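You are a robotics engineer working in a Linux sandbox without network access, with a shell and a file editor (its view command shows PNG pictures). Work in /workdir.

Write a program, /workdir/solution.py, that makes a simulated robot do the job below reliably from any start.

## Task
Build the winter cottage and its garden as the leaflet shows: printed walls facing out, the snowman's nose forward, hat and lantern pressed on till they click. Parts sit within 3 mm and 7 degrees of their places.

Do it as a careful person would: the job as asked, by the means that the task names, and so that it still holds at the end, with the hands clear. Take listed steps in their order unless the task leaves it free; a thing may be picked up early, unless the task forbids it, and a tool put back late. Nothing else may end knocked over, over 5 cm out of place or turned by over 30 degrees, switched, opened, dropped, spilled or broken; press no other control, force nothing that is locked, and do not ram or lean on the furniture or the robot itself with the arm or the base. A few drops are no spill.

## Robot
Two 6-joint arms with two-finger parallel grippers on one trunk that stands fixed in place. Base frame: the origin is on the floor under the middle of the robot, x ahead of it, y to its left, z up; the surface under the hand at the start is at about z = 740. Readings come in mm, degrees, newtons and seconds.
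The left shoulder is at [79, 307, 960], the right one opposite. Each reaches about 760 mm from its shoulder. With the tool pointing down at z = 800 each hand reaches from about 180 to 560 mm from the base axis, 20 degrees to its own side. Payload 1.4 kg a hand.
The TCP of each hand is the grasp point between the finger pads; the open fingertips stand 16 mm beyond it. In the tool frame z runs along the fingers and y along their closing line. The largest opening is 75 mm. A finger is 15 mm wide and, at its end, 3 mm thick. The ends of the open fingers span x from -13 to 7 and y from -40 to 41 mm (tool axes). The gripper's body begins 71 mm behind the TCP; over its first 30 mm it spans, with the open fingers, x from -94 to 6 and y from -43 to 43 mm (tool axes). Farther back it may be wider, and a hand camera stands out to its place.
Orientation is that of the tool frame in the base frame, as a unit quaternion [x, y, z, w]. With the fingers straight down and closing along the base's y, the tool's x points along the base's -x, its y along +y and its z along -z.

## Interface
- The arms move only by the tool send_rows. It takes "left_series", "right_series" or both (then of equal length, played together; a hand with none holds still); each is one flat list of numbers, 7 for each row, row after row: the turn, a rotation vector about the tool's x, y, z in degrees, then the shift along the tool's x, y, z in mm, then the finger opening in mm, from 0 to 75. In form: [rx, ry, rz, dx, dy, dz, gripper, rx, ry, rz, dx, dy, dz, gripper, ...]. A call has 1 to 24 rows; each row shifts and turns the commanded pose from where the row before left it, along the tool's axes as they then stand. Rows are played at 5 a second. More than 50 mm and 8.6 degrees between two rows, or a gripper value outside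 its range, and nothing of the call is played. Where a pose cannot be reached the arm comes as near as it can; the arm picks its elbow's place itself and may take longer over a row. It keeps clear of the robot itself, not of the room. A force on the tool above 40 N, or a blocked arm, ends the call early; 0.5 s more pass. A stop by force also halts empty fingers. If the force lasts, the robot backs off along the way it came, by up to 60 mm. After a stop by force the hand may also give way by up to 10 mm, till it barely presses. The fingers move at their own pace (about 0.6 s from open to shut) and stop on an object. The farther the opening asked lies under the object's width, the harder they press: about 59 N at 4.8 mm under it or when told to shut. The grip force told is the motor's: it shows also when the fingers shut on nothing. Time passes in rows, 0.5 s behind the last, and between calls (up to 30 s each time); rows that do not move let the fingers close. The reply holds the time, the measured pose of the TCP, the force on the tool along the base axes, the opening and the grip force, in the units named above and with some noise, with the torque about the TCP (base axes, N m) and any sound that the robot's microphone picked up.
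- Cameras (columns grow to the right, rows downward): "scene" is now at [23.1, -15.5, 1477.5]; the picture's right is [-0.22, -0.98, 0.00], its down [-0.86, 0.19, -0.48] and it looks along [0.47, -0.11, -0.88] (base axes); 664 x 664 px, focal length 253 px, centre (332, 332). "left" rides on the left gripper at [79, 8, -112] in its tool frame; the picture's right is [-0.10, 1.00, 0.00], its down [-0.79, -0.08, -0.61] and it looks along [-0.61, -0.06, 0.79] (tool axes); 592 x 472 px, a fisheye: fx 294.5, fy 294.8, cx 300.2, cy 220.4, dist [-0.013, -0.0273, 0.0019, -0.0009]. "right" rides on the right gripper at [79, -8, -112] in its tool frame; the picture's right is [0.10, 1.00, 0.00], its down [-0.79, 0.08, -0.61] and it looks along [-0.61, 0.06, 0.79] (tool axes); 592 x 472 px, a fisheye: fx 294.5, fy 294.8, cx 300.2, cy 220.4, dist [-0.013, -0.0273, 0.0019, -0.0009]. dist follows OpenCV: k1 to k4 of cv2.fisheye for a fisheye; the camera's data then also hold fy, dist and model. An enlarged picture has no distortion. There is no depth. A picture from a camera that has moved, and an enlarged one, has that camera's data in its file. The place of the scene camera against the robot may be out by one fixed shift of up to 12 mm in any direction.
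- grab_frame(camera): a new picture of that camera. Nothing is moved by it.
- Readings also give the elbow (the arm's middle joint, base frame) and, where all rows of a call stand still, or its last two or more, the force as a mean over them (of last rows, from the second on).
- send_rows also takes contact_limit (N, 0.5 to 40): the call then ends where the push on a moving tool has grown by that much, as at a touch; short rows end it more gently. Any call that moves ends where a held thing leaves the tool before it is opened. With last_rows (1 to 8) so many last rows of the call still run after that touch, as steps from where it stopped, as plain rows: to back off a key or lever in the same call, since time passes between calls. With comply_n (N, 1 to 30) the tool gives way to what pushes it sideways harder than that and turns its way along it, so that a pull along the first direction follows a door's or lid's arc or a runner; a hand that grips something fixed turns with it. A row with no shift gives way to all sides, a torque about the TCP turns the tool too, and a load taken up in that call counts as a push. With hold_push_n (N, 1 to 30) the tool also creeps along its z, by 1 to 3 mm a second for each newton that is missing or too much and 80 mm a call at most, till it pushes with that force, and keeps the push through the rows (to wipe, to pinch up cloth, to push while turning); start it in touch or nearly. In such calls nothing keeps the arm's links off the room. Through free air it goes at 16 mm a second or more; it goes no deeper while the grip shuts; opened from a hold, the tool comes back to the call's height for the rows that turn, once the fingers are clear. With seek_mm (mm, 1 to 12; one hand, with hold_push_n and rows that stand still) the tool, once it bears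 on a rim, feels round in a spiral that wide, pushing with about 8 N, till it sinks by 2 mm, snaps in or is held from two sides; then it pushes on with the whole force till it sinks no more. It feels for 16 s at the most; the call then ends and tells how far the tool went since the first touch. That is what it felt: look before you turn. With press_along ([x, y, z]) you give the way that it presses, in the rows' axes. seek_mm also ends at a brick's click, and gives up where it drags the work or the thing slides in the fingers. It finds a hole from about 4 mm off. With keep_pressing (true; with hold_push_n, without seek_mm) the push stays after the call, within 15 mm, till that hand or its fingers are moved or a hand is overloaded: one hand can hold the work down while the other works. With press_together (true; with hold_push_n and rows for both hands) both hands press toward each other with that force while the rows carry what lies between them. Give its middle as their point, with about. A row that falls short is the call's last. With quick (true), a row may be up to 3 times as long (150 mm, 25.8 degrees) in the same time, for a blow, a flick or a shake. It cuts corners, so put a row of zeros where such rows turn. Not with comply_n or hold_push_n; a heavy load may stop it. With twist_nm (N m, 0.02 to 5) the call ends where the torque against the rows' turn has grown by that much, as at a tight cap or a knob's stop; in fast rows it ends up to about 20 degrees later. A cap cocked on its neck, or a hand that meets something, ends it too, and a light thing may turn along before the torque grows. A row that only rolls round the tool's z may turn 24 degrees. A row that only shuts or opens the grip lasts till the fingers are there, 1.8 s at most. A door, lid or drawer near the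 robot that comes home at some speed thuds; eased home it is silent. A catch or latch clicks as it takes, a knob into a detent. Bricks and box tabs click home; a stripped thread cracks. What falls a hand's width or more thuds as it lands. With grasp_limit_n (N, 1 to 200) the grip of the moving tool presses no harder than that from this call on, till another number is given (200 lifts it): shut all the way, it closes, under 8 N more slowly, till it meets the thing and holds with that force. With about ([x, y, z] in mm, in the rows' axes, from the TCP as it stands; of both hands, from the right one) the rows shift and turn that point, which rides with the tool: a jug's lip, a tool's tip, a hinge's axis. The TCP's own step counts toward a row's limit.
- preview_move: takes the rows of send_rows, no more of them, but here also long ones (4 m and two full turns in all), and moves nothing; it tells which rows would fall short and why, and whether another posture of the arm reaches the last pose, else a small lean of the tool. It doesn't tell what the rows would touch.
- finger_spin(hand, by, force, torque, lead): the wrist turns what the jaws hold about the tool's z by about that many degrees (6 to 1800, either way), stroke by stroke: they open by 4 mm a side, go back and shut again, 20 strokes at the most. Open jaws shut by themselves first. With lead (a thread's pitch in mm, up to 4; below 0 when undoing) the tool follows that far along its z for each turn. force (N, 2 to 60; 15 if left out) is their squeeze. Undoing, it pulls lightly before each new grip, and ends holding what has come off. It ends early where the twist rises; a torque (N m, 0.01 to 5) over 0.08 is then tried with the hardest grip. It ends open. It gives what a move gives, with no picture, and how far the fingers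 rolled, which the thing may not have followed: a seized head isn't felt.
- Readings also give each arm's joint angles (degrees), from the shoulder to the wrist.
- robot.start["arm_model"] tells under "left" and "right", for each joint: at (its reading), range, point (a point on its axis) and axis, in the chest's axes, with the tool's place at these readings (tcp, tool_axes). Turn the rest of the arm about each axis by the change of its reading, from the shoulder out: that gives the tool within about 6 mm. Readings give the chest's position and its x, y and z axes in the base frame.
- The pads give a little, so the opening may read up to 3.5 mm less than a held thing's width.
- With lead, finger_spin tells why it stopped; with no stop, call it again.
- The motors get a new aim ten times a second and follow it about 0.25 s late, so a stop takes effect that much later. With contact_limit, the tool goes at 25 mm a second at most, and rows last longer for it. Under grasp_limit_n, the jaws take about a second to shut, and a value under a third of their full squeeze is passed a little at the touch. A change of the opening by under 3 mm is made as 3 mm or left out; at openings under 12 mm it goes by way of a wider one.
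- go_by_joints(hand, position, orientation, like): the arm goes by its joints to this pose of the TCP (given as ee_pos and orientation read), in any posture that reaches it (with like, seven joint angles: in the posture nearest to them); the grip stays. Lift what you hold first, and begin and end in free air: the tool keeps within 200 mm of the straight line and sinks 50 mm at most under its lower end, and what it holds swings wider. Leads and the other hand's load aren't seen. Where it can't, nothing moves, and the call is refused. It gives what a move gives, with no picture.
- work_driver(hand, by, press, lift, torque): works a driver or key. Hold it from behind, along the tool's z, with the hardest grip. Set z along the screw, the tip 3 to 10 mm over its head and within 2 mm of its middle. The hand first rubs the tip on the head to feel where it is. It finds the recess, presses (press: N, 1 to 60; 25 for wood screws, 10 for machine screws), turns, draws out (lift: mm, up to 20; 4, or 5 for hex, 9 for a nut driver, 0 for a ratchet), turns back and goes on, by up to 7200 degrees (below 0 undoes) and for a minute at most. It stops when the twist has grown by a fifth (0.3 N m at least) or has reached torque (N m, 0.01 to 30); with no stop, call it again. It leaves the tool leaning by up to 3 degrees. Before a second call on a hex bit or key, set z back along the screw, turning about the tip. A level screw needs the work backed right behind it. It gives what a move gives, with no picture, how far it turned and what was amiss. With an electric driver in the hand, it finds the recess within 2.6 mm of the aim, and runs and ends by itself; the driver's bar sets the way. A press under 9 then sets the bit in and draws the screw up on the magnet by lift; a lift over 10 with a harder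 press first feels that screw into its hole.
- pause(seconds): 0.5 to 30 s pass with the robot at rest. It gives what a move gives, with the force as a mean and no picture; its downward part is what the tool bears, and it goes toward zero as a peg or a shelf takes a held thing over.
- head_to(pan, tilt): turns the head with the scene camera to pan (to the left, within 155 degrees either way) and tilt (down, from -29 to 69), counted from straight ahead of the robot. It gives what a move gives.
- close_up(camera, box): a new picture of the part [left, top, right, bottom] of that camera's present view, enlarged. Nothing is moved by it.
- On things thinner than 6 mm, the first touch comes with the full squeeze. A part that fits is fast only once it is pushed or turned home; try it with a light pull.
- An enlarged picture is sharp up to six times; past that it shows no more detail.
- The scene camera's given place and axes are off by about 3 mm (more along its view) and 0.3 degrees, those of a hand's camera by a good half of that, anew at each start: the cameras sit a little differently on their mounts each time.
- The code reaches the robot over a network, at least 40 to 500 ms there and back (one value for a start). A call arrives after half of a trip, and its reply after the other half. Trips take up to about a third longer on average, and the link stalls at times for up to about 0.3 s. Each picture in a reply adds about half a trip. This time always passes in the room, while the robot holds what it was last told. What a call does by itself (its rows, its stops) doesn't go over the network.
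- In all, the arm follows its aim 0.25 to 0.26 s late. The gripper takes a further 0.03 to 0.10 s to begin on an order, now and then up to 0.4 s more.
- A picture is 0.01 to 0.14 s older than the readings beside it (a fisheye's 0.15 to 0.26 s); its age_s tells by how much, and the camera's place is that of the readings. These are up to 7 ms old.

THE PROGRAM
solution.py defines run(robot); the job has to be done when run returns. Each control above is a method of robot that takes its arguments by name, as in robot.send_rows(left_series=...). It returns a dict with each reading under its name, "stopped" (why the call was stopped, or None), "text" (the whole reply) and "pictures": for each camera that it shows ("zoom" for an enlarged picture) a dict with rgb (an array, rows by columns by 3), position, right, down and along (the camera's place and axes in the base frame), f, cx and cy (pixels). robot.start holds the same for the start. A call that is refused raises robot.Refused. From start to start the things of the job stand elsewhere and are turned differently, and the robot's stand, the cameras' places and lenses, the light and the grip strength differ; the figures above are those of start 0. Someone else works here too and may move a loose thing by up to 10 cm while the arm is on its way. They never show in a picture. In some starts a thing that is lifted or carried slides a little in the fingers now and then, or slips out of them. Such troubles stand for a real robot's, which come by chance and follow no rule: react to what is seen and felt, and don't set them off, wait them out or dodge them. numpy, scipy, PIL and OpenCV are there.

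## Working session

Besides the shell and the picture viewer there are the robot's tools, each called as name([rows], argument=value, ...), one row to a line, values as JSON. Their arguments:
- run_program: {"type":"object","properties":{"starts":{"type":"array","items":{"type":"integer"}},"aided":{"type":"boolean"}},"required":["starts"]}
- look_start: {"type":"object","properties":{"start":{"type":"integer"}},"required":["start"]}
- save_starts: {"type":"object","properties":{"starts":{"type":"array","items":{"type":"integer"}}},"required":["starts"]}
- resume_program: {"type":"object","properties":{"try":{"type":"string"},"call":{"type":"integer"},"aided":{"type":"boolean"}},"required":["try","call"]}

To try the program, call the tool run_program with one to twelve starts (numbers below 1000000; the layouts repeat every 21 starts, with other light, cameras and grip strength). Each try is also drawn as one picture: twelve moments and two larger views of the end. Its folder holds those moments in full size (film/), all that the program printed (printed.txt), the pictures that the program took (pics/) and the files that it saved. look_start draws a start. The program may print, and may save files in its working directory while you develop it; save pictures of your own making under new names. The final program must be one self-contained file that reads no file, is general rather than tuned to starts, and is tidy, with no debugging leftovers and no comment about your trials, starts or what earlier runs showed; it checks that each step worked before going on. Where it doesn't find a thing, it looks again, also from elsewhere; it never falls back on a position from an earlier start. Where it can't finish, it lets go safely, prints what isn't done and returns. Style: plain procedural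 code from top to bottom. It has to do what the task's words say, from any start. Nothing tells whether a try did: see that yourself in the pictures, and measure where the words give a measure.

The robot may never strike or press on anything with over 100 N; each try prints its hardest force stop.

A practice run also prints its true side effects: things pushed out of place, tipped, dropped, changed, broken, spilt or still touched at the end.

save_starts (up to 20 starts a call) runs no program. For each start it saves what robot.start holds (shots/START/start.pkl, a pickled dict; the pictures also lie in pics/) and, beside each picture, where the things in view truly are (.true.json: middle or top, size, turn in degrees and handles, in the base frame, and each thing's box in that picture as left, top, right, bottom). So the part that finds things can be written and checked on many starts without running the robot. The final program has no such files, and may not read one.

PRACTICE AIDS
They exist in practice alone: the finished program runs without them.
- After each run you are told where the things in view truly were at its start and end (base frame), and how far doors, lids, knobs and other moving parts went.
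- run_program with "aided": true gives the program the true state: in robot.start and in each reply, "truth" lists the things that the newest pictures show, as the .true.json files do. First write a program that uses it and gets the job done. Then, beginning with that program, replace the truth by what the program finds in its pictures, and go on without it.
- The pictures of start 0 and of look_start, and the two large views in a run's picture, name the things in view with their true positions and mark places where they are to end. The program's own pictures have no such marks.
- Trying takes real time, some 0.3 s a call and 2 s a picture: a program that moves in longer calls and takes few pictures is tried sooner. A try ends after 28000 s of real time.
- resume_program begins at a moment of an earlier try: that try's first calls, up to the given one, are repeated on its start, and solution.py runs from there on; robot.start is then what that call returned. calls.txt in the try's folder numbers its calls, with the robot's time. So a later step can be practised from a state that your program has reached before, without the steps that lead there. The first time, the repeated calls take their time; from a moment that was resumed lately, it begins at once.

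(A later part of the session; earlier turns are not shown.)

```bash
cd /workdir; for d in runs/02[4-8]*; do echo $d $(stat -c '%y' $d/log.txt | cut -c12-19) $(ls -tr $d/pics | head -1 | xargs -I{} stat -c '%y' $d/pics/{} | cut -c12-19) $(tail -1 $d/log.txt | cut -c1-60); done; cat dev/plan.py dev/job.py dev/e15.py
```

```text
runs/024_start3 02:32:47 00:00:00 head pan, tilt: [-0.1, 60.1]
runs/025_start0 03:20:27 00:00:00 [1040 1908s] CHECKPOINT end cpu 70
runs/025_start13 03:02:13 00:00:00 [625 1210s] CHECKPOINT end cpu 43
runs/025_start2 03:04:25 00:00:00 [673 1284s] CHECKPOINT end cpu 48
runs/025_start3 03:35:29 00:00:00 [1087 2221s] CHECKPOINT end cpu 71
runs/026_start3 04:09:17 00:00:00
runs/027_start3 04:11:32 00:00:00 [2 1302s] [327.8, 3.3, 802.8] [0.741, 0.634, -0.163, 0.151]
runs/028_start25 05:31:59 00:00:00 [781 1563s] CHECKPOINT end cpu 106 MB 234
runs/028_start27 05:51:16 00:00:00 [1234 2346s] CHECKPOINT end cpu 269 MB 239
runs/028_start28 05:35:33 00:00:00 [818 1735s] CHECKPOINT end cpu 135 MB 215
runs/028_start31 05:41:01 00:00:00 [1012 2003s] CHECKPOINT end cpu 197 MB 233
runs/028_start35 10:29:24 00:00:00 [5808 13482s] CHECKPOINT end cpu 599 MB 228
runs/028_start40 05:49:59 00:00:00 [1124 2406s] CHECKPOINT end cpu 212 MB 228


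# ---------------------------------------------------------------- choosing grips

GRIPS = {  # heights on the part where it may be pinched, where along the fingers, its width there, the squeeze (N)
    "tea light": ([13.5], 11, 36, 20), "roof": ([66], 7, 18, 30),
    "window gable": ([55, 68], 4, 3, 40), "door gable": ([55, 68], 4, 3, 40), "side wall": ([42], 4, 3, 40),
    "fence": ([17], 6, 3, 40), "gate post": ([30], 6, 12, 30),
    "green tree": ([33], 13, 29, 15), "teal tree": ([29], 13, 26, 15), "gold tree": ([26], 13, 23, 15),
    "snowman body": ([25.5], 9, 28.6, 25), "lamp post": ([23], 11, 10.4, 30),
    "snowman head": ([8.5], 11.5, 22, 25), "hat": ([9.5], 11.5, 14, 40), "lantern": ([4.5], 12, 15, 40)}
END_GRIPS = {"fence": ([15], 9, 68, 40), "lantern": ([10.5], 13, 21, 15)}  # the same, from end to end
FLAT = WALLS + ("fence",)


def likenesses(kind):
    """The turns about its own z that leave a part looking the same."""
    count = 36 if kind in ROUND else {"gate post": 4, "fence": 2, "roof": 2}.get(kind, 1)
    return np.array([pose(turn("z", 360 * k / count)) for k in range(count)])


def hold_of(kind, grip):
    """With the tool at this pose in a part's axes: the heights for it, where along the fingers, the width, the squeeze."""
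    by_ends = kind in END_GRIPS and abs(grip[2 if kind in ROUND else 0, 1]) > 0.7
    return (END_GRIPS if by_ends else GRIPS)[kind]


def grips_of(cell, kind):
    """The tool poses in which a part may be held, in the part's axes, and how much each is disliked."""
    if kind not in cell["grips"]:
        spins = range(0, 360 // len(likenesses(kind)), 90 if kind in ("roof", "fence") else 180)
        leans = range(-75, 76, 5) if kind in FLAT else range(-130, 131, 5)
        if kind == "snowman head":
            spins, leans = (70, 80, 90, 100, 110, 250, 270, 290), leans[::2]
        turns = [(turn("z", spin) @ turn("y", -lean), min((lean / 22) ** 2, 4 + abs(lean) / 22))
                 for spin in spins for lean in leans]
        if kind == "lantern":
            turns += [(turn("z", spin) @ turn("x", roll), 3) for spin in (0, 5) for roll in (90, -90)]
        poses, costs = [], []
        for R, cost in turns:
            R = R @ DOWN
            heights, pad, width, _ = hold_of(kind, R)
            solids = hand_shape("right", width + 3)["solids"]
            by_ends = width != GRIPS[kind][2]
            cost += 6 * by_ends + (6 * (R[1, 0] > 0) + 5 * R[0, 0] ** 2) * (kind == "snowman head")
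            for k, height in enumerate(heights):
                grip = pose(R, (0, 0, height) - R @ (2 if kind == "lantern" and by_ends else 0, 0, pad))
                if (distance_to(solids, apply(inv(grip), cell["forms"][kind]["skin"][:, :3])) > 0).all():
                    poses.append(grip)
                    costs.append(cost + 0.3 * k)
        cell["grips"][kind] = np.array(poses), np.array(costs)
    return cell["grips"][kind]


def grip_costs(cell, kind, T, gap, maps, failed=(), leeway=0):
    """For each hand and grip, the least cost of holding a part that stands at T, and the tool's pose for it.

    gap: by how much the fingers are to open beyond the part; failed: (hand, tool pose) that didn't work there.
    """
    grips = grips_of(cell, kind)[0]
    poses = T @ likenesses(kind) @ grips[:, None]
    widths = np.array([hold_of(kind, grip)[2] for grip in grips])
    costs = np.zeros((2,) + poses.shape[:2])
    for k, hand in enumerate(SIDE):
        for width in set(widths):
            some = poses[widths == width]
            costs[k, widths == width] = pose_costs(cell["arms"][hand], some.reshape(-1, 4, 4),
                                                   min(width + gap - 1.5 * leeway, 75), maps, leeway).reshape(some.shape[:2])
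        for other, tool in failed:
            if other == hand:
                costs[k] += 1 + 5 * np.exp(((poses[..., :3, :3] * tool[:3, :3]).sum((2, 3)) - 3) / 0.3)
    return costs.min(2), poses[np.arange(len(grips)), costs.argmin(2)]


def pose_on(cell, on, place):
    """The pose of a place that is given in the axes of the thing named, or else of the robot."""
    return place if on is None else cell["things"][on]["T"] @ place


def free_spots(cell, name, maps, count):
    """Places on the table, in reach of both hands where possible, with room all round for a part."""
    free = (maps[..., 0] == 0).astype(np.uint8)
    free[:int(cell["front"] - MAP_CORNER[0])] = 0
    points = grid(230, 560, -420, 360, 10, TABLE).reshape(-1, 3)
    room = height_at(cv2.distanceTransform(free, cv2.DIST_L2, 3), points) - TABLE
    room -= 0.8 * cell["things"][name]["form"]["radius"]
    worth = np.where(room > 10, np.minimum(room, 45) - 0.08 * np.hypot(points[:, 0] - 340, points[:, 1]), -np.inf)
    spots = []
    while len(spots) < count and np.isfinite(worth.max()):
        spots.append(points[worth.argmax()])
        worth[np.linalg.norm(points - spots[-1], axis=1) < 70] = -np.inf
    return spots


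def stopovers(cell, name, maps):
    """Where a part may be put down for a new grip: (the board that it then stands in, its place)."""
    form, kind = cell["things"][name]["form"], cell["things"][name]["kind"]
    if kind in FLAT:
        slots = [("base", pose(turn("z", a), (x, y, 0))) for x, y, a in SLOTS.values()]
        slots += [("rack", pose(None, (x, y, 0))) for x, y in RACK_SLOTS]
        return [(on, place @ pose(turn("z", a))) for on, place in slots for a in (0, 180)[:2 // len(likenesses(kind))]
                if height_at(maps[..., 0], apply(pose_on(cell, on, place), grid(-41, 41, 0, 0, 2))).max() < TABLE + 20]
    found = []
    for spot in free_spots(cell, name, maps, 5):
        for a, b in RESTS[kind][2]:
            T = at_rest(form, turn("x", a) @ turn("y", b), TABLE)
            T[:2, 3] -= apply(T, form["centre"])[:2]
            yaws = [0] if kind in ROUND and abs(T[2, 2]) > 0.99 else range(0, 360, 30)
            found += [(None, pose(turn("z", yaw), spot * (1, 1, 0)) @ T) for yaw in yaws]
    return found


def plan_move(cell, name, later=None, leeway=0):
    """The first leg of the cheapest way to bring a part to its place, with stopovers if need be, or None.

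    With later, which is the cell as it will be by then, the part is to wait at its first stopover.
    """
    thing = cell["things"][name]
    kind, maps = thing["kind"], room_maps(cell, [name])
    maps_then = room_maps(later, [name]) if later else maps
    dislike = grips_of(cell, kind)[1]
    take, tools = grip_costs(cell, kind, thing["T"], 11, maps, thing["failed takes"], leeway)
    goal = pose_on(later or cell, *STEPS[name])
    onward = grip_costs(cell, kind, goal, 7, maps_then, thing["failed puts"], leeway)[0] + dislike
    stops, leg, target = [STEPS[name]], onward + (np.inf if later else 0), np.zeros(take.shape, int)
    if (take + leg).min() > 16 and np.isfinite(take).any():
        maps = np.maximum(maps, maps_then)
        stops += stopovers(cell, name, maps)
        poses = [pose_on(cell, *stop) for stop in stops[1:]]
        rests = np.array([grip_costs(cell, kind, T, 11, maps, thing["failed stops"])[0] for T in poses])
        risks = np.array([10 if T[2, 2] > 0.99 else 14 for T in poses])
        for _ in range(3 if poses else 0):
            through = rests + dislike + ((rests + onward).min((1, 2)) + risks)[:, None, None]
            target = np.where(through.min(0) < leg, through.argmin(0) + 1, target)
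            leg, onward = np.minimum(leg, through.min(0)), np.minimum(onward, through.min(0))
    best = np.unravel_index((take + leg).argmin(), take.shape)
    if not np.isfinite((take + leg)[best]):
        return plan_move(cell, name, later, leeway + 1) if leeway < 2 else None
    return {"arm": cell["arms"][list(SIDE)[best[0]]], "tool": tools[best], "stop": stops[target[best]],
            "last leg": target[best] == 0, "cost": (take + leg)[best] + 12 * leeway}


def as_built(cell, name, board=None, T=None):
    """A copy of the cell as it will be when a part's turn comes, and with a board drawn to T."""
    later = dict(cell, things={other: dict(thing) for other, thing in cell["things"].items()})
    if board:
        move_board(later, board, T)
    for other in list(STEPS)[:list(STEPS).index(name)]:
        later["things"][other].update(T=pose_on(later, *STEPS[other]), on="base")
    return later


def plan_drag(cell, board):
    """Where to draw a board if a flat part's place in it is barely in reach; else None."""
    things, now = cell["things"], cell["things"][board]["T"]
    places = {name: STEPS[name][1] if board == "base" else inv(now) @ thing["T"]
              for name, thing in standing(cell).items() if thing["on"] == "rack"}

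    def costs_at(T):
        for name, place in places.items():
            kind, maps = things[name]["kind"], room_maps(as_built(cell, name, board, T), [name])
            for spare in (8, 0):
                costs = grip_costs(cell, kind, pose(None, (spare, 0, 0)) @ T @ place, 11 if board == "rack" else 7, maps)[0]
                cost = (costs + grips_of(cell, kind)[1]).min() + 8 - spare
                if np.isfinite(cost):
                    break
            yield np.clip(cost - 5, 0, 30)

    costs = list(costs_at(now))
    if max(costs, default=0) < 5:
        return None
    members = [other for other, thing in things.items() if other == board or thing["on"] == board]
    others = widened(height_map(cell, members), 3)
    boards = widened(height_map(cell, [other for other in things if other == board or other not in BOARDS]), 3)
    choices = [(sum(costs) - 2, None)]
    for back in (15, 28, 40):
        for angle in (0, -10, 10, -19, 19):
            T = pose(None, (-back, 0, 0)) @ things[board]["home"] @ pose(turn("z", angle))
            outline = apply(T, things[board]["form"]["skin"][:, :3])
            if (height_at(boards, outline) == TABLE).all():
                effort = 0.02 * back + (0.2 if board == "base" else 0.05) * abs(angle)
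                choices.append((sum(costs_at(T)) + effort + 3 * (height_at(others, outline) > TABLE).any(), T))
    return min(choices, key=lambda choice: choice[0])[1]


def plan_handle(cell, board, T):
    """By which of its walls, and how held, a board is best drawn to T: (name, arm, tool's pose), or None."""
    choices, arms = [(np.inf, None)], list(cell["arms"].values())
    for name, thing in standing(cell).items():
        if thing["on"] == board and thing["kind"] in WALLS:
            costs, tools = grip_costs(cell, thing["kind"], thing["T"], 11, room_maps(cell, [name]), thing["failed takes"])
            costs += grips_of(cell, thing["kind"])[1]
            costs += [strain(arm, T @ inv(cell["things"][board]["T"]) @ tools[k]) for k, arm in enumerate(arms)]
            k = np.unravel_index(costs.argmin(), costs.shape)
            choices.append((costs[k], (name, arms[k[0]], tools[k])))
    return min(choices, key=lambda choice: choice[0])[1]


def plan_aside(cell, name, board=None, T=None):
    """The move that puts a loose part aside if it will be hard to take in its turn, or a board is to run into it."""
    thing, later = cell["things"][name], as_built(cell, name, board, T)
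    if thing["T"] is None or thing["on"]:
        return None
    then = plan_move(later, name)
    cost = then["cost"] if then else np.inf
    if board and distance_to(cell["forms"][board]["solids"], apply(inv(T) @ thing["T"], thing["form"]["skin"][:, :3])).min() < 4:
        cost = np.inf
    move = plan_move(cell, name, later) if cost > 18 else None
    return move if move and move["cost"] < cost - 3 else None


# ---------------------------------------------------------------- the job

GABLES = ("door gable", "window gable")
NEEDS = {"roof": ("tea light", "side wall 1", "side wall 2") + GABLES, "lantern": ("lamp post",),
         "snowman head": ("snowman body",), "hat": ("snowman head",)}
DRAGS = {"door gable": "rack", "window gable": "base"}  # which board may be drawn nearer before a step


def carry(cell, name, move):
    """Makes one planned move with a part. Tells whether the part then stands where the move was to end."""
    arm = move["arm"]
    say("plan", name, arm["hand"], "goal" if move["last leg"] else move["stop"][0], round(move["cost"], 1),
        inverse(arm["hand"], move["tool"]).round())
    done = take(cell, name, arm, move["tool"]) and put(cell, arm, *move["stop"])
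    if arm["holds"]:
        set_aside(cell, arm)
    return done


def clear_the_way(cell, board=None, T=None):
    """Puts those loose parts aside that would be hard to take in their turn, or that a board would run into."""
    for name in LOOSE:
        for _ in range(3):
            move = plan_aside(cell, name, board, T)
            if move is None or carry(cell, name, move):
                break
            if cell["things"][name]["T"] is None:
                search(cell, name)


def draw_near(cell, board):
    """Draws a board a little nearer, by a wall that stands in it, if its far slots are barely in reach."""
    things, T = cell["things"], plan_drag(cell, board)
    if T is None:
        return
    clear_the_way(cell, board, T)
    for _ in range(4):
        handle = plan_handle(cell, board, T)
        off = inv(things[board]["T"]) @ T
        if handle is None or np.linalg.norm(off[:3, 3]) < 7 and abs(heading(off)) < 4:
            return
        name, arm, tool = handle
        say("DRAG", board, name, arm["hand"], (T - things[board]["T"])[:2, 3], heading(off))
        if grasp(cell, name, arm, tool):
            start, before = tool_pose(arm), things[board]["T"]
            slot = inv(before) @ things[name]["T"]
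            poses = between(start, T @ inv(before) @ start, eased(10))
            way = (poses[-1] - start)[:3, 3]
            pull = (5 if board == "base" else 2) * way / max(np.linalg.norm(way), 10)
            follow(cell, arm, poses, np.outer(np.minimum(np.arange(len(poses)) / 4, 1), pull))
            move_board(cell, board, tool_pose(arm) @ inv(start) @ before)
            let_go(cell, arm, board, slot)
            if not sight_board(cell, arm, [hand_view(cell, arm)], board, things[board]["T"][:3, 3]):
                find_board_again(cell, board)
            say("dragged", (things[board]["T"] - T)[:2, 3], heading(inv(T) @ things[board]["T"]))


def off_place(cell, name, T):
    """How far a part at T is from its place: its foot and its middle in mm, and its turn in degrees."""
    thing = cell["things"][name]
    goals = pose_on(cell, *STEPS[name]) @ likenesses(thing["kind"])
    off = inv(goals[(goals[:, :3, :3] * T[:3, :3]).sum((1, 2)).argmax()]) @ T
    angles = np.degrees(rotvec(off[:3, :3])) * (1, 1, thing["kind"] not in ROUND)
    return np.linalg.norm([off[:3, 3], middle_of(thing, off) - thing["form"]["centre"], angles], axis=1)


def inspect(cell, name, arm=None):
    """Looks whether a part sits right in its place; if it seems not to, also from elsewhere. Notes what it shows."""
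    thing, eyes, amiss = cell["things"][name], [], []
    for attempt in range(4):
        if attempt or arm is None:
            arm = look_at_part(cell, name, eyes)
        found = sight_seated(cell, arm, name, *STEPS[name], 1.5) if arm else None
        if found and found["shows"]:
            _, shift, angle = off_place(cell, name, found["T"])
            unsure = np.sqrt(np.diag(found["cov"])) * (1, 1, 1, 57, 57, 57)
            say("check", name, "shift %.1f angle %.1f" % (shift, angle), unsure.round(1))
            if name in CLICKED or shift < 2 and angle < 3.5 and unsure[5] < 2.5:
                return True
            amiss += [found["T"]] * bool(unsure[5] < 2.5)
            if len(amiss) == 2:
                break
    say("BAD", name, len(amiss))
    if amiss:
        thing["T"] = amiss[-1]
    else:
        forget(thing)
    return False


def set_right(cell, name, move):
    """Grips a part that leans or is turned in its place, and rights it there. Tells whether it did."""
    arm, (on, place) = move["arm"], STEPS[name]
    say("ADJUST", name, arm["hand"], round(move["cost"], 1))
    if not grasp(cell, name, arm, move["tool"]):
        return False
    places = place @ likenesses(cell["things"][name]["kind"])
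    place = places[(pose_on(cell, on, places) * load_pose(cell, arm))[:, :3, :3].sum((1, 2)).argmax()]
    goal = pose_on(cell, on, place)
    steer(cell, arm, goal, ((0, 0, 1), 6, (0, 0, 0)), ((0, 0, -0.5), 3, (0, 0, -1)))
    let_go(cell, arm, on, place)
    return True


def install(cell, name):
    """Brings a part to its place, by way of stopovers where need be. Tells whether it is then seen to sit right."""
    thing = cell["things"][name]
    for _ in range(12):
        if thing["T"] is None and not search(cell, name):
            return False
        foot, shift, angle = off_place(cell, name, thing["T"]) + (np.inf if name in CLICKED else 0)
        if shift < 1.2 and angle < 2.5:
            if inspect(cell, name):
                return True
            continue
        move = plan_move(cell, name)
        if move is None:
            say("NO PLAN", name)
            if thing["on"] or thing["not at"]:
                return False
            forget(thing)
        elif move["last leg"] and foot < 1.8 and angle < 30:
            if set_right(cell, name, move) and inspect(cell, name, move["arm"]):
                return True
        elif carry(cell, name, move) and move["last leg"] and inspect(cell, name, move["arm"]):
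            return True
    return False


def make_sure(cell, name):
    """Installs a part if all that it needs is in place; one that was installed before is looked at again."""
    thing = cell["things"][name]
    if not (thing["done"] and inspect(cell, name)):
        thing["done"] = all(cell["things"][other]["done"] for other in NEEDS.get(name, ())) and install(cell, name)
    say("RESULT", name, thing["done"])


def prepare(robot):
    """Surveys the table and learns the arms' errors. Returns all that is known, or None if the kit isn't found."""
    cell = {"robot": robot, "forms": kit_shapes(), "things": {}, "grips": {},
            "arms": {hand: new_arm(robot.start, hand) for hand in SIDE}}
    DEV["cell"] = cell
    for arm in cell["arms"].values():
        sync_command(cell, arm)
    for pan, tilt in ((0, 60), (-12, 55), (12, 65), (0, 50)):
        robot.head_to(pan=pan, tilt=tilt)
        if survey(cell):
            break
    else:
        return None
    for arm in cell["arms"].values():
        calibrate(cell, arm)
    for name in LOOSE:
        if not (cell["things"][name]["sure"] or confirm(cell, name)):
            search(cell, name)
    return cell


def experiment(robot):
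    if RESUME:
        cell = restore(robot, *RESUME)
    else:
        cell = prepare(robot)
        say("front", cell["front"], "band", cell["band"], [a["errors"][:3].round() for a in cell["arms"].values()])
        checkpoint(cell, "clear")
    if not cell["things"]["tea light"]["done"]:
        clear_the_way(cell)
    for name in STEPS:
        if cell["things"][name]["done"]: continue
        checkpoint(cell, name)
        if name in DRAGS:
            draw_near(cell, DRAGS[name])
        for gable in GABLES * (name == "roof"):
            make_sure(cell, gable)
        make_sure(cell, name)
    checkpoint(cell, "review")
    for name in list(STEPS)[5:]:
        if name not in ("snowman body", "lamp post"):
            make_sure(cell, name)
    park(cell)
    checkpoint(cell, "end")
```

```bash
cd /workdir; cat dev/look.py
```

```text
# ---------------------------------------------------------------- looking

LOOSENESS = {"roof": ((1, 2.5), (1.5, 1.5, 2)), "snowman head": ((0.5, 0.5), (1, 1, 10))}  # mm and degrees, in its place


def zoom_box(lens, points, least):
    uv = project(lens, points)
    half = np.clip((uv.max(0) - uv.min(0)).max() / 2, least, 200)
    middle = np.clip((uv.max(0) + uv.min(0)) / 2, half, np.array(lens["rgb"].shape[1::-1]) - half)
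    return [int(n) for n in np.hstack([middle - half, middle + half])]


def hand_view(cell, arm, points=None):
    """What a hand's camera sees: all of it, or enlarged round these points."""
    hand, T = arm["hand"], camera_pose(arm)
    if points is None:
        picture = cell["robot"].grab_frame(camera=hand)["pictures"][hand]
    else:
        box = zoom_box(dict(arm["lens"], T=T), points, 50)
        picture = cell["robot"].close_up(camera=hand, box=box)["pictures"]["zoom"]
    view = dict(make_view(picture), T=T)
    if "wood" in arm:
        view["wood"] = arm["wood"]
    return view


def hand_screens(cell, arm, with_load=True):
    T = tool_pose(arm)
    screens = [(hand_shape(arm["hand"], arm["width"] + 0.5), T, 1.5)]
    if arm["holds"] and with_load:
        thing = cell["things"][arm["holds"]]
        screens.append((thing["form"], T @ thing["grip"], 2.0))
    return screens


def around(form, T, margin):
    """Points that span a shape with a margin."""
    low, high = form["corners"].min(0) - margin, form["corners"].max(0) + margin
    return apply(T, box(*np.stack([low, high], 1).ravel()))


def move_board(cell, name, T):
    """Gives a board a new place on the table, and with it all that stands in it."""
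    T = pose(turn("z", heading(T)), (T[0, 3], T[1, 3], TABLE + BOARDS[name]))
    change = T @ inv(cell["things"][name]["T"])
    for other, thing in standing(cell).items():
        if other == name or thing["on"] == name:
            thing["T"] = T if other == name else change @ thing["T"]


def board_marks(cell, name, screens):
    """The edges that show where a board is: its own, and those of the parts that wait in the rack or the holder."""
    members = [other for other, thing in standing(cell).items() if other == name or name != "base" and thing["on"] == name]
    screens = screens_of(cell, members, 1.5) + screens
    back = inv(cell["things"][name]["T"])
    members = [(cell["things"][other]["form"], back @ cell["things"][other]["T"]) for other in members]

    def marks(view, T):
        placed = [(form, T @ P, -0.2) for form, P in members]
        return np.vstack([visible_marks(form, P, view["T"][:3, 3], screens + placed[:k] + placed[k + 1:])
                          for k, (form, P, _) in enumerate(placed)])
    return marks


def sight_board(cell, arm, views, name, pivot, tries=3):
    """Finds a board in the hand's pictures, and shares what is amiss between the board and the arm's errors.

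    The later tries allow for more: that the arm is known less well, and that the board has been shifted.
    """
    board, marks, known = cell["things"][name], board_marks(cell, name, hand_screens(cell, arm)), arm["doubt"]
    loose = np.diag((0.12 * ERRORS) ** 2)
    loose[PASSING, PASSING] = 0.28 ** 2 * np.eye(6)
    plans = [(0, 0.25, 0.05), (1, 0.25, 0.05)] if name == "base" else [(0, 1.2, 0.4), (0, 6, 2)]
    for loosened, shift, angle in (plans + [(1, 12, 3)])[:tries]:
        arm["doubt"], own = known + loosened * loose, spread((shift, shift, 0.15), (0.05, 0.05, angle))
        before = camera_doubt(arm, pivot) + own
        found = fit(views, marks, board["T"], pivot, 2 * before)
        trace_board(name, found, arm, views, marks, pivot)
        if found["count"] < 12:
            arm["doubt"] = known
            return True
        if found["share"] > 0.55 and found["surprise"] < 3.2:
            break
    else:
        arm["doubt"] = known
        return False
    for last in (False, True):
        if last:
            found = fit(views, marks, board["T"], pivot, before, False)
        doubt = arm["doubt"]
        learn_errors(arm, pivot, own, found)
        arm["doubt"] = arm["doubt"] if last else doubt
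        move_board(cell, name, shifted(board["T"], pivot, own @ np.linalg.solve(before, found["twist"])))
        for view in views:
            view["T"] = camera_pose(arm)
    return True


def sight_boards(cell, arm, view, pivot):
    """Takes the camera's bearings from the board that a picture shows best."""
    counts = {}
    for name in BOARDS:
        marks = board_marks(cell, name, hand_screens(cell, arm))(view, cell["things"][name]["T"])
        counts[name] = in_picture(view, project(view, marks[:, :3])).sum()
    name = max(counts, key=lambda name: counts[name] * (3 if name == "base" else 1))
    if counts[name] > 70:
        sight_board(cell, arm, [view], name, pivot, 1)


def sight_thing(cell, arm, view, name, T, doubt):
    """Fits a standing thing to a hand's picture, starting at T."""
    form = cell["things"][name]["form"]
    screens = screens_of(cell, [name]) + hand_screens(cell, arm)
    found = fit_shape([view], form, T, doubt, screens)
    found["colour"] = colour_match(view, form, found["T"], screens)[0]
    trace(name, found, [view], form, found["T"], screens)
    return found


def sight_seated(cell, arm, name, on, place, rise):
    """Fits a part to its place in a board or on a pin; it may lean, and stand too high by about so many mm.

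    Returns the fit, or None if the board itself isn't where it was thought.
    """
    thing = cell["things"][name]
    if not sight_board(cell, arm, [hand_view(cell, arm)], on if on in BOARDS else "base", pose_on(cell, on, place)[:3, 3]):
        return None
    T = pose_on(cell, on, place)
    shift, angles = LOOSENESS.get(thing["kind"], ((0.4, 0.3), (2, 0.5, 0.3)) if thing["kind"] in FLAT else ((0.5, 0.5), 1))
    swing = carried(np.eye(6), T[:3, 3], middle_of(thing, T))
    found = sight_thing(cell, arm, hand_view(cell, arm, around(thing["form"], T, 9)), name, T,
                        swing @ spread(shift + (rise,), angles, T[:3, :3]) @ swing.T)
    found["shows"] = found["count"] >= 12 and (found["share"] > 0.38 or found["share"] > 0.2 and found["colour"] > 0.5)
    return found


def sight_loose(cell, arm, name):
    """Looks at a part that lies loose. Tells whether it is about as thought; if not, it is looked for nearby."""
    thing, wide = cell["things"][name], hand_view(cell, arm)
    form = thing["form"]
    sight_boards(cell, arm, wide, middle_of(thing))
    screens = screens_of(cell, [name]) + hand_screens(cell, arm)
    T = match_near(wide, form, [match_near(wide, form, [thing["T"]], 9, screens)[1]], 2.4, screens)[1]
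    spin = 0.1 if thing["kind"] in ROUND and abs(T[2, 2]) > 0.99 else 6
    close = hand_view(cell, arm, around(form, T, 9))
    found = sight_thing(cell, arm, close, name, T,
                        spread((1, 1, 0.2), (0.3, 0.3, spin)) + 0.5 * camera_doubt(arm, middle_of(thing, T)))
    worth = found["colour"] * (0.2 + found["share"])
    if worth < 0.45 or name == "snowman head":
        score, T, on = max((find_part(cell, view, name, hand_screens(cell, arm)) for view in (close, wide)),
                           key=lambda entry: entry[0])
        say("other", name, "%.2f against %.2f" % (score, worth), None if T is None else (T - found["T"])[:3, 3].round(),
            None if T is None else (heading(T), heading(found["T"]), T[2, 2]))
        if score > max(worth + 0.05, 0.2):
            thing.update(T=T, on=on)
            return False
    if worth < 0.2:
        forget(thing)
        return False
    thing.update(T=found["T"], haunts=[])
    return True


def sight_part(cell, arm, name):
    """Looks at a part from the hand over it and corrects its place. Tells whether it is about where it was thought."""
    thing = cell["things"][name]
    if thing["on"] is None:
        return sight_loose(cell, arm, name)
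    board = thing["on"]
    found = sight_seated(cell, arm, name, board, inv(cell["things"][board]["T"]) @ thing["T"], 0.4)
    if found is None:
        find_board_again(cell, board)
    elif found["shows"]:
        thing.update(T=found["T"], unseen=0)
        return True
    else:
        thing["unseen"] += 1
        if thing["unseen"] % 3 == 0:
            forget(thing)
    return False


def sight_load(cell, arm, view, wary):
    """Fits the held part to a picture: where it was gripped, or else where it may have slid to."""
    thing, T = cell["things"][arm["holds"]], tool_pose(arm)
    screens = screens_of(cell) + hand_screens(cell, arm, False)
    pinch, start = apply(T, (0, 0, thing["pad"])), T @ thing["gripped"]
    askew = 1.5 if thing["kind"] in BALLS else 0.7
    spin = spread(0, (0, 0, 10 * (arm["holds"] == "snowman head")), start[:3, :3])
    fits = []
    for shift, angle in (((1, 0.6, 1), (askew, 1.5, askew)), ((4, 0.8, 4), (2 * askew, 8, 2 * askew))):
        found = fit([view], lambda _, now: visible_marks(thing["form"], now, view["T"][:3, 3], screens),
                    start, pinch, spread(shift, angle, T[:3, :3]) + spin)
        trace("held " + arm["holds"], found, [view], thing["form"], found["T"], screens)
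        fits.append(found)
        if found["share"] > max(0.55, 0.85 * thing["showed"]) and found["surprise"] < 3 and not wary:
            break
    slid = fits[-1]["share"] > fits[0]["share"] + (0.03 if wary else 0.2)
    if fits[slid]["share"] > 0.35:
        if slid != thing["slid"]:
            say("SLID", slid)
            thing.update(slid=slid, trim=np.zeros(3), touches=0)
        thing.update(grip=pose(None, thing["trim"]) @ inv(T) @ fits[slid]["T"], showed=fits[slid]["share"])


# ---------------------------------------------------------------- surveying and searching

def scene_views(cell):
    """The table as the head sees it with the arms out of the way: enlarged piece by piece, and whole."""
    park(cell)
    wide = make_view(cell["robot"].grab_frame(camera="scene")["pictures"]["scene"])
    tiles = []
    for x in (580, 310):
        for y in (260, -60, -380):
            box = zoom_box(wide, [(x, y, 750)], 0.25 * wide["f"])
            tiles.append(make_view(cell["robot"].close_up(camera="scene", box=box)["pictures"]["zoom"]))
    views = mosaic(tiles), wide
    for view in views:
        view["T"] = cell["level"] @ view["T"]
    return views


def survey(cell):
    """Finds the boards, the leaflet and the loose parts. The base, level on the table, sets the frame for all."""
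    cell.update(things={}, level=np.eye(4))
    view, wide = scene_views(cell)
    T = find_base(cell, view)
    if T is None:
        return False
    eye = view["T"][:3, 3]
    level = pose(turn("z", heading(T)), eye + (T[:3, 3] - eye) * (TABLE + BOARDS["base"] - eye[2]) / (T[2, 3] - eye[2]))
    cell["level"] = level @ inv(T)
    view["T"], wide["T"] = cell["level"] @ view["T"], cell["level"] @ wide["T"]
    add_thing(cell, "base", "base", level)
    if not (find_rack(cell, view) and find_holder(cell, view)):
        return False
    find_leaflet(cell, wide)
    for name in LOOSE:
        add_thing(cell, name, name, None)
        score, T, on = find_part(cell, view, name)
        say("survey", name, round(score, 2), on, None if T is None else T[:3, 3].round())
        if score > 0.2:
            usual = abs(T[2, 2] - np.cos(np.radians(RESTS[name][2][0][1]))) < 0.2
            cell["things"][name].update(T=T, on=on, sure=score > 0.42 and usual and name != "snowman head")
    sides = np.hstack([apply(thing["T"], thing["form"]["corners"])[:, 1] for thing in standing(cell).values()])
    cell["band"] = sides.min() - 25, sides.max() + 25
    cell["front"] = find_front(view, cell["band"])
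    return True


def viewpoints(cell, arm, point, distances, offsets=((0, 0),)):
    """Tool poses from which a hand's camera sees a point, with room under the hand, and their costs."""
    bearing = np.degrees(np.arctan2(point[1] - 300 * SIDE[arm["hand"]], point[0] - 60))
    poses = np.array([pose(R, point - far * R @ (-0.3, 0, 0.95) + turn("z", bearing) @ (ahead, aside, 0))
                      for spin in range(-120, 121, 30) for lean in (-15, 0, 15, 30) for roll in (-25, 0, 25)
                      for R in [turn("z", bearing + spin) @ turn("y", -lean) @ turn("x", roll) @ DOWN]
                      for far in distances for ahead, aside in offsets])
    return poses, pose_costs(arm, lifted(poses, -25), 75, room_maps(cell)) + strain(arm, lifted(poses, 10))


def calibrate(cell, arm):
    """Looks at the base from several postures, to learn how the arm's links stand off their motors."""
    base, used = cell["things"]["base"]["T"][:3, 3], np.zeros((0, 6))
    offsets = [(ahead, aside) for ahead in (-110, -40, 40) for aside in (-70, 70)]
    park(cell, arm)
    for k in range(5):
        poses, costs = viewpoints(cell, arm, base + (0, 0, 10), (140, 190), offsets)
        joints = inverse(arm["hand"], poses) / (15, 15, 20, 20, 20, 45)
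        worth = -costs if k == 0 else np.linalg.norm(joints[:, None] - used, axis=2).min(1) - 0.25 * costs
        used = np.vstack([used, joints[worth.argmax()]])
        travel(cell, arm, poses[worth.argmax()], 75)
        view = hand_view(cell, arm)
        if sight_board(cell, arm, [view], "base", base) and "wood" not in arm:
            arm["wood"] = wood_colour(view)


def look_at(cell, points, distances, eyes):
    """Takes a hand to where its camera sees these points best, away from the places in eyes. Returns the arm or None."""
    screens, choices = screens_of(cell, (), -0.3), []
    for arm in cell["arms"].values():
        poses, costs = viewpoints(cell, arm, points.mean(0), distances)
        for k in np.argsort(costs)[:120:2]:
            eye = (poses[k] @ arm["seat"])[:3, 3]
            unseen = covered(screens, eye, points) | at_trunk(np.linspace(points, eye, 20, axis=1), -15, 790)
            again = sum(np.exp(-(np.linalg.norm(eye - other) / 90) ** 2) for other in eyes)
            way = np.linalg.norm(eye - points.mean(0)) / 60 + np.linalg.norm(eye - camera_pose(arm)[:3, 3]) / 400
            choices.append((0.4 * costs[k] + 12 * unseen.mean() + 8 * again + way, arm, poses[k]))
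    cost, arm, T = min(choices, key=lambda choice: choice[0])
    if not np.isfinite(cost):
        return None
    park(cell, arm)
    eyes.append((T @ arm["seat"])[:3, 3])
    return arm if travel(cell, arm, T, 75) else None


def look_at_part(cell, name, eyes):
    thing = cell["things"][name]
    marks = thing["form"]["marks"][:, :3]
    return look_at(cell, apply(thing["T"], marks[::1 + len(marks) // 60]), (70, 110, 160), eyes)


def confirm(cell, name):
    """Looks at a part from close by, and again where it then seems to be. Tells whether its place is known."""
    eyes = []
    for _ in range(3):
        arm = None if cell["things"][name]["T"] is None else look_at_part(cell, name, eyes)
        if arm and sight_part(cell, arm, name):
            return True
    if cell["things"][name]["T"] is not None:
        forget(cell["things"][name])
    return False


def search(cell, name):
    """Looks for a part: where it may have stuck, from the head, then by the hands from place to place."""
    thing = cell["things"][name]
    while thing["haunts"]:
        on, place = thing["haunts"].pop()
        thing.update(T=pose_on(cell, on, place), on=on if on in BOARDS else "base", unseen=1)
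        if confirm(cell, name):
            return True
    last = (cell["front"], 0, TABLE) if thing["last"] is None else middle_of(thing, thing["last"]) * (1, 1, 0) + (0, 0, TABLE)
    places = grid(cell["front"] + 10, 700, cell["band"][0] + 70, cell["band"][1], 170, TABLE).reshape(-1, 3)
    for place in [None, last] + sorted(places, key=lambda p: np.linalg.norm((p - last) * (2, 1, 1))):
        if place is None:
            view, screens = scene_views(cell)[0], []
        else:
            arm = look_at(cell, ring(55, TABLE + 25, 12, place[:2]), (130, 180), [])
            if arm is None:
                continue
            view, screens = hand_view(cell, arm), hand_screens(cell, arm)
            sight_boards(cell, arm, view, np.array(place))
        score, T, on = find_part(cell, view, name, screens)
        say("search", name, place, round(score, 2), T if T is None else T[:3, 3], on)
        if score > 0.16:
            thing.update(T=T, on=on)
            if confirm(cell, name):
                side = middle_of(thing)[1]
                cell["band"] = min(cell["band"][0], side - 45), max(cell["band"][1], side + 45)
                return True
    return False


def find_board_again(cell, name):
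    """Looks from the head for a board that isn't where it was thought."""
    view, T = scene_views(cell)[0], cell["things"][name]["T"]
    marks = board_marks(cell, name, [])
    fits = [fit([view], marks, pose(None, shift) @ T, T[:3, 3] + shift, spread((22, 22, 0.3), (0.1, 0.1, 9)))
            for shift in grid(-90, 90, -90, 90, 45).reshape(-1, 3)]
    T = max(fits, key=lambda found: found["share"])["T"]
    found = fit([view], marks, T, T[:3, 3], spread((3, 3, 0.3), (0.1, 0.1, 1.5)))
    say("search", name, round(found["share"], 2), (found["T"] - cell["things"][name]["T"])[:3, 3])
    if found["share"] > 0.5:
        move_board(cell, name, found["T"])
```

```bash
cd /workdir; cat dev/act.py
```

```text
# ---------------------------------------------------------------- taking and setting down

DEPTHS = {"tea light": RECESS_DEPTH, "roof": 6, "snowman head": 24, "hat": 7, "lantern": 5.5}  # how far each goes in
CLICKED = ("hat", "lantern")
PINNED = ("snowman head",) + CLICKED
GUESSES = [(0, 0), (0, 0), (0.9, 0), (-0.9, 0), (0, 0.8), (0, -0.8), (0, 0), (1.7, 0), (-1.7, 0), (0.8, 0.8),
           (-0.8, -0.8), (0.8, -0.8), (-0.8, 0.8), (0, 0)]
HOVER = 4.0


def load_of(cell, arm):
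    return cell["things"][arm["holds"]]


def load_pose(cell, arm):
    return tool_pose(arm) @ load_of(cell, arm)["grip"]


def still_holds(cell, arm):
    """Whether the fingers are as far apart as the part is wide; if not, the part counts as lost."""
    if arm["holds"] and arm["width"] < max(0.8, 0.6 * load_of(cell, arm)["width"] - 1.5):
        say("LOST", arm["holds"], arm["width"])
        load_of(cell, arm).update(last=load_pose(cell, arm), T=None, on=None)
        arm["holds"] = None
    return arm["holds"] is not None


def roomy_opening(cell, arm, name, tool, width, least):
    """How far the fingers can be opened round a part of this width, with the tool at this pose."""
    maps, openings = room_maps(cell, [name]), np.minimum(width + np.arange(least, 18, 3), 75)
    costs = [pose_costs(arm, tool[None], opening, maps, 2)[0] - 0.1 * opening for opening in openings]
    return float(openings[np.argmin(costs)])


def over_part(thing, tool, gap, least):
    """The tool's pose, lifted till the fingertips clear a part by the gap."""
    top = apply(thing["T"], thing["form"]["corners"])[:, 2].max()
    return lifted(tool, max(top + gap - apply(tool, (0, 0, 16))[2], least))


def lined_up(kind, grip, planned, pad):
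    """A part's pose in the hand once the pads have lined it up; planned is the tool's pose in the part's axes."""
    pinch = np.array([0, 0, pad])
    if kind not in BALLS:
        grip = shifted(grip, pinch, np.hstack([0, 0, 0, np.cross(grip[:3, :3] @ planned[:3, 1], (0, 1, 0))]))
    return pose(None, (0, -apply(grip @ planned, pinch)[1], 0)) @ grip


def grasp(cell, name, arm, tool):
    """Looks at a part from above and grips it. Tells whether the hand then holds it."""
    thing, before = cell["things"][name], cell["things"][name]["T"]
    planned = inv(before) @ tool
    _, pad, width, squeeze = hold_of(thing["kind"], planned)
    opening = roomy_opening(cell, arm, name, tool, width, 11)
    park(cell, arm)
    if not travel(cell, arm, over_part(thing, tool, 10, 35), opening) or not sight_part(cell, arm, name):
        if thing["T"] is not None and (thing["T"] is before or thing["on"]):
            thing["failed takes"].append((arm["hand"], tool))
        return False
    tool = thing["T"] @ planned
    if not np.isfinite(pose_costs(arm, tool[None], opening - 4, room_maps(cell, [name]), 3)[0]):
        say("NO ROOM", name)
        return False
    start = tool_pose(arm)
    high = start[2, 3] - tool[2, 3]
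    over = lifted(tool, high - 6)
    follow(cell, arm, np.vstack([between(start, over, eased(0)), between(over, tool, eased(high / 14))]))
    within, limit = (1.8, 5) if thing["kind"] in FLAT + ("roof",) else (1.3, 4)
    if inch(cell, arm, tool, (0, 0, pad), within, per_degree=0.5) < limit:
        got = set_fingers(cell, arm, 0, grasp_limit_n=squeeze)
        say("gripped", name, got, DEV["last"][arm["hand"] + "_grip_force"])
        if max(0.8, width - 6) < got < width + 3.5:
            grip = lined_up(thing["kind"], inv(tool_pose(arm)) @ thing["T"], planned, pad)
            haunts = [(thing["on"], inv(cell["things"][thing["on"]]["T"]) @ thing["T"])] if thing["on"] else []
            thing.update(grip=grip, gripped=grip, pad=pad, width=width, trim=np.zeros(3), touches=0, showed=0, slid=False,
                         haunts=haunts, on=arm["hand"])
            arm["holds"] = name
            return True
        set_fingers(cell, arm, opening)
    say("MISSED", name)
    thing["failed takes"].append((arm["hand"], tool))
    glide(cell, arm, lifted(tool_pose(arm), high), 10)
    return False


def take(cell, name, arm, tool):
    """Grips a part and lifts it. Tells whether the hand then holds it."""
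    if grasp(cell, name, arm, tool):
        glide(cell, arm, lifted(tool_pose(arm), 18), 6)
    return still_holds(cell, arm)


def nearest_likeness(cell, arm, on, place):
    """A place, turned to where the hand can best set its load down, and the cost of that."""
    thing = load_of(cell, arm)
    places = place @ likenesses(thing["kind"])
    tools = pose_on(cell, on, places) @ inv(thing["grip"])
    maps, opening = room_maps(cell), min(thing["width"] + 7, 75)
    costs = np.min([pose_costs(arm, tools, opening, maps), 15 + pose_costs(arm, tools, opening - 3, maps, 3),
                    50 + strain(arm, tools, 3)], 0)
    return places[costs.argmin()], costs.min()


def clear_rise(cell, form, goal):
    """How far over its goal a part is clear of everything."""
    points = apply(goal, form["skin"][:, :3])
    return (height_at(widened(height_map(cell), 4), points) - points[:, 2]).max()


def learn_touch(cell, arm, high):
    """The held part has landed so many mm too early: it lies lower in the hand, mostly along the line of sight."""
    thing, ray = load_of(cell, arm), load_pose(cell, arm)[:3, 3] - camera_pose(arm)[:3, 3]
    way = 1.7 * ray * ray[2] / (ray @ ray) + (0, 0, 0.16)
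    thing["touches"] += 1
    step = -high * tool_pose(arm)[:3, :3].T @ way / (thing["touches"] * way[2] + 0.36)
    thing.update(trim=thing["trim"] + step, grip=pose(None, step) @ thing["grip"])
    say("touch %.1f trim" % high, thing["trim"].round(1))


def look_at_both(cell, arm, on, place, closely=True, wary=False):
    """Finds a place against the camera and, closely, the held part in the hand. Returns the place's pose, or None."""
    thing, goal = load_of(cell, arm), pose_on(cell, on, place)
    views = [hand_view(cell, arm)]
    if closely:
        views.append(hand_view(cell, arm, np.vstack([around(thing["form"], T, 4) for T in (goal, load_pose(cell, arm))])))
    if on is None:
        sight_boards(cell, arm, views[0], goal[:3, 3])
    elif not sight_board(cell, arm, views, on if on in BOARDS else "base", goal[:3, 3]):
        return None
    elif closely and on not in BOARDS:
        found = sight_thing(cell, arm, views[1], on, cell["things"][on]["T"], spread((0.4, 0.4, 0.1), (0.1, 0.1, 0.01)))
        cell["things"][on]["T"] = found["T"]
    if closely:
        sight_load(cell, arm, dict(views[1], T=camera_pose(arm)), wary)
    return pose_on(cell, on, place)


def goal_axes(cell, arm, goal):
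    """The pose of the part's leading end at its goal, with y along the fingers' closing line and z up."""
    thing = load_of(cell, arm)
    across = (goal @ inv(thing["grip"]))[:3, 1] * (1, 1, 0)
    if thing["kind"] in FLAT:
        across = goal[:3, 1] * np.copysign(1, across @ goal[:3, 1] + 0.3)
    across /= np.linalg.norm(across)
    end = (0, 0, -PEG_DEPTH if thing["kind"] in FLAT else 0)
    return pose(np.stack([np.cross(across, (0, 0, 1)), across, (0, 0, 1)], 1), apply(goal, end))


def off_goal(cell, arm, goal):
    """How far the held part's leading end is from its goal: along, across, up."""
    axes = goal_axes(cell, arm, goal)
    return (inv(axes) @ load_pose(cell, arm) @ inv(goal) @ axes)[:3, 3]


def tool_for(cell, arm, goal, row):
    """The tool's pose, and the part's leading end in its axes, for a row.

    A row tells that end's place (along, across and up from its goal), and may add the part's tilt and roll.
    """
    axes, row = goal_axes(cell, arm, goal), np.hstack([row, 0, 0])
    tool = inv(axes) @ goal @ inv(load_of(cell, arm)["grip"])
    return axes @ pose(turn("y", row[3]) @ turn("x", row[4]), row[:3]) @ tool, inv(tool)[:3, 3]


def steer(cell, arm, goal, *stops):
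    """Moves the held part from stop to stop: (row, steps to take, push in N by then). Returns where it then is."""
    poses, pushes = [tool_pose(arm)], [np.zeros(3)]
    for row, count, push in stops:
        T, spot = tool_for(cell, arm, goal, row)
        poses += list(between(poses[-1], T, np.arange(1, count + 1) / count, spot))
        pushes += list(np.linspace(pushes[-1], push, count + 1)[1:])
    follow(cell, arm, poses[1:], np.array(pushes[1:]) @ goal_axes(cell, arm, goal)[:3, :3].T, spot)
    off = off_goal(cell, arm, goal)
    say("steer to", np.round(stops[-1][0], 1), "off", off.round(1), DEV["last"][arm["hand"] + "_contact_force"], arm["width"])
    return off


def hover(cell, arm, goal, row):
    """Glides to where the shoulder alone will lower the held part to this row."""
    T, spot = tool_for(cell, arm, goal, row)
    glide(cell, arm, stand(arm) @ forward(arm["hand"], on_arc(arm, joints_for(arm, T), spot, HOVER)), 6)


def dip(cell, arm, goal, row, within):
    """Lines the hovering part up over this row, and lowers it till it lands or is a little past it."""
    T, spot = tool_for(cell, arm, goal, row)
    inch(cell, arm, T, spot, within, HOVER, 0.35 if load_of(cell, arm)["kind"] in FLAT else 0.16)
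    q, high = link_angles(arm), off_goal(cell, arm, goal)[2] - row[2] + 2
    play(cell, arm, [on_arc(arm, q, spot, -high * share) for share in (0.2, 0.45, 0.7, 1)],
         np.outer((0, 0, 0, 0.7), (0, 0, -1)), spot)
    say("dip to", np.round(row, 1), "off", off_goal(cell, arm, goal).round(1))
    return off_goal(cell, arm, goal)


def pass_gables(cell, arm, goal):
    """Lowers a side wall between the gables, one corner first. Tells whether it got between them."""
    for attempt, s in enumerate(slants(cell, arm, goal, [(-3 * s, 0, 60, 6 * s) for s in (1, -1)])[:, 3].tolist() * 3):
        s, back = np.sign(s), 3 + attempt // 2
        hover(cell, arm, goal, (-back * s, 0, 65, 6 * s))
        dip(cell, arm, goal, (-back * s, 0, 65, 6 * s), 1.0)
        off = steer(cell, arm, goal, ((-back * s, 0, 60, 6 * s), 2, (0, 0, 0)), ((0.3 * s, 0, 60, 6 * s), 3, (0.3 * s, 0, 0)),
                    ((0.6 * s, 0, 53, 3.5 * s), 4, (0.3 * s, 0, 0)), ((0, 0, 47, 1.5 * s), 2, (0, 0, -0.5)))
        if off[2] < 52:
            steer(cell, arm, goal, ((0, 0, 22), 5, (0, 0, 0)))
            return True
        steer(cell, arm, goal, ((off[0], off[1], 70, 3 * s), 4, (0, 0, 0)))
    return False


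def slants(cell, arm, goal, rows):
    """Those of these rows that leave the hand most room, the best first."""
    tools = np.array([tool_for(cell, arm, goal, row)[0] for row in rows])
    costs = pose_costs(arm, tools, arm["width"], room_maps(cell), 2)
    order = np.argsort(costs, kind="stable")
    return np.array(rows, float)[order[costs[order] <= costs.min() + 4]]


def first_touch(cell, arm, goal, attempt):
    """The row at which a part is to touch: upright over its goal, or aslant and beside it, to be slid in."""
    kind = load_of(cell, arm)["kind"]
    depth = DEPTHS.get(kind, PEG_DEPTH)
    if kind in FLAT:
        tilt, back = (2, 1.2) if kind == "side wall" else (4, 2.5)
        rows = [(-back * s, -2.2 * side, depth + 0.13 + 0.35 * tilt, tilt * s, -5 * side)
                for s, side in ((1, 1), (-1, -1), (-1, 1), (1, -1))]
    elif kind in PINNED or kind == "roof" or attempt % 3 == 0:
        return np.hstack([GUESSES[attempt if kind in PINNED else attempt // 3], depth, 0, 0])
    else:
        roll = 3.5 if kind == "tea light" else 5
        rows = [(0, -2 * side, depth + 0.9, 0, -roll * side) for side in (1, -1)]
    rows = slants(cell, arm, goal, rows)
    return rows[attempt % len(rows)]


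def slide_in(cell, arm, goal, row, depth):
    """Slides a part that stands aslant beside its slot or hole across till it hooks in, then rights it."""
    along, across, rim, tilt, roll = row
    s, side = np.sign(tilt), -np.sign(across)
    return steer(cell, arm, goal, ((along, 1.5 * side, rim - 2, tilt, roll), 5, (0, 2.2 * side, -1.2)),
                 ((along, 0.3 * side, rim - 3.5, tilt, roll), 2, (0, 0.7 * side, -1.5)),
                 ((s, 0, rim - 3.5, tilt, roll / 2), 3, (1.5 * s, 0, -1.2)),
                 ((s, 0, depth - 5), 3, (s, 0, -1.2)), ((0, 0, depth - 6), 2, (0, 0, -1.5)))


def seat(cell, arm, goal, off):
    """Lowers a part that has gone in to the bottom, with a wiggle where it sticks. Returns its height then."""
    while off[2] > 9:
        before, off = off[2], steer(cell, arm, goal, ((0, 0, off[2] - 7), 3, (0, 0, -0.5)))
        if off[2] > before - 2:
            break
    off = steer(cell, arm, goal, ((off[0] / 2, off[1] / 2, -2), 3, (0, 0, -2)), ((off[0] / 2, off[1] / 2, -2), 1, (0, 0, -3)))
    if off[2] > 1.5 and arm["holds"] not in CLICKED:
        ways = [(1, 0), (0, 1), (-1, 0), (0, -1), (0.5, 0), (0, 0)]
        off = steer(cell, arm, goal, *[((x, y, -2, x, y), 2, (1.5 * x, 1.5 * y, -3.5)) for x, y in ways])
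    return off[2]


def press_home(cell, arm, goal):
    """Presses the held part straight down, harder and harder, till it clicks. Tells whether it did."""
    for force in (12, 19, 25, 31):
        if not arm["snapped"]:
            x, y, _ = off_goal(cell, arm, goal)
            steer(cell, arm, goal, *[((x, y, -1), count, (0, 0, -push)) for count, push in ((7, force), (2, force), (4, 1))])
    return arm["snapped"]


def insert(cell, arm, on, place):
    """Works the held part into a slot or hole, or onto a pin. Tells whether it went in."""
    kind, goal = load_of(cell, arm)["kind"], pose_on(cell, on, place)
    depth = DEPTHS.get(kind, PEG_DEPTH)
    if kind == "side wall" and clear_rise(cell, cell["forms"][kind], goal) > 40 and not pass_gables(cell, arm, goal):
        return False
    arm["snapped"] = False
    for attempt in range(len(GUESSES) if kind in PINNED else 8):
        row = first_touch(cell, arm, goal, attempt)
        hover(cell, arm, goal, row)
        goal = look_at_both(cell, arm, on, place, attempt > 0 or kind in PINNED, attempt > 2 and attempt % 2)
        if goal is None or not still_holds(cell, arm):
            return False
        off = dip(cell, arm, goal, row, 1.0 if row[4] else 0.5)
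        if row[4]:
            learn_touch(cell, arm, np.clip(off[2] - row[2], -2.5, 4))
            if abs(off[2] - row[2]) > 1.5 and attempt == 0:
                hover(cell, arm, goal, row)
                dip(cell, arm, goal, row, 1.0)
            off = slide_in(cell, arm, goal, row, depth)
        else:
            off = steer(cell, arm, goal, ((off[0], off[1], depth - 6), 3, (0, 0, -1)))
        if off[2] < depth - 2.6:
            high = seat(cell, arm, goal, off)
            if press_home(cell, arm, goal) if kind in CLICKED else high < min(3, 0.45 * depth):
                say("IN", arm["holds"], "attempt", attempt, "high %.1f" % off_goal(cell, arm, goal)[2])
                return True
        elif not row[4] and abs(off[2] - depth) < 4:
            learn_touch(cell, arm, off[2] - depth + 0.4)
        off = off_goal(cell, arm, goal)
        steer(cell, arm, goal, ((off[0], off[1], depth + 6), 2 + int(abs(depth + 6 - off[2]) / 4), (0, 0, 0)))
        if not still_holds(cell, arm):
            break
    return False


def let_go(cell, arm, on, place):
    """Opens the fingers round the part, which now stands in this place, and lifts them clear of it."""
    name, thing = arm["holds"], load_of(cell, arm)
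    play(cell, arm, [link_angles(arm)] * 2, np.outer((1, 0), (0, 0, -1)))
    set_fingers(cell, arm, roomy_opening(cell, arm, name, tool_pose(arm), thing["width"], 8))
    thing.update(T=pose_on(cell, on, place), on=on if on in BOARDS or on is None else "base", haunts=[])
    thing["failed takes"], thing["not at"], arm["holds"] = [], [], None
    glide(cell, arm, over_part(thing, tool_pose(arm), 8, 25), 12)


def put(cell, arm, on, place):
    """Carries the held part to a place on a board, a pin or the table, and leaves it there. Tells whether it did."""
    thing = load_of(cell, arm)
    place = nearest_likeness(cell, arm, on, place)[0]
    goal = pose_on(cell, on, place)
    there = travel(cell, arm, lifted(goal, clear_rise(cell, thing["form"], goal) + 11) @ inv(thing["grip"]))
    thing["haunts"] += [(on, place)] if on else []
    if not still_holds(cell, arm):
        return False
    done = there and look_at_both(cell, arm, on, place) is not None and (on is None or insert(cell, arm, on, place))
    if done and on is None:
        hover(cell, arm, goal, (0, 0, 1))
        steer(cell, arm, goal, ((0, 0, -2), 4, (0, 0, -0.5)))
    if not still_holds(cell, arm):
        return False
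    if done:
        let_go(cell, arm, on, place)
    else:
        say("GAVE UP", arm["holds"])
        at_goal = np.linalg.norm((goal - pose_on(cell, *STEPS[arm["holds"]]))[:3, 3]) < 3
        thing["failed puts" if at_goal else "failed stops"].append((arm["hand"], goal @ inv(thing["grip"])))
    return done


def set_aside(cell, arm):
    """Puts the held part down wherever the hand can."""
    name, thing, maps = arm["holds"], load_of(cell, arm), room_maps(cell)
    stops = stopovers(cell, name, maps)
    costs = [nearest_likeness(cell, arm, on, place)[1] + 4 * (place[2, 2] < 0.99) for on, place in stops]
    for k in np.argsort(costs)[:5]:
        if arm["holds"] and costs[k] < 50:
            put(cell, arm, *stops[k])
    if arm["holds"]:
        say("DUMP", name)
        T = at_rest(thing["form"], load_pose(cell, arm)[:3, :3], TABLE + 1)
        T[:2, 3] = (free_spots(cell, name, maps, 1) or [middle_of(thing)])[0][:2]
        travel(cell, arm, lifted(T, max(0, clear_rise(cell, thing["form"], T))) @ inv(thing["grip"]))
        let_go(cell, arm, None, T)
        thing.update(last=T, T=None)
```

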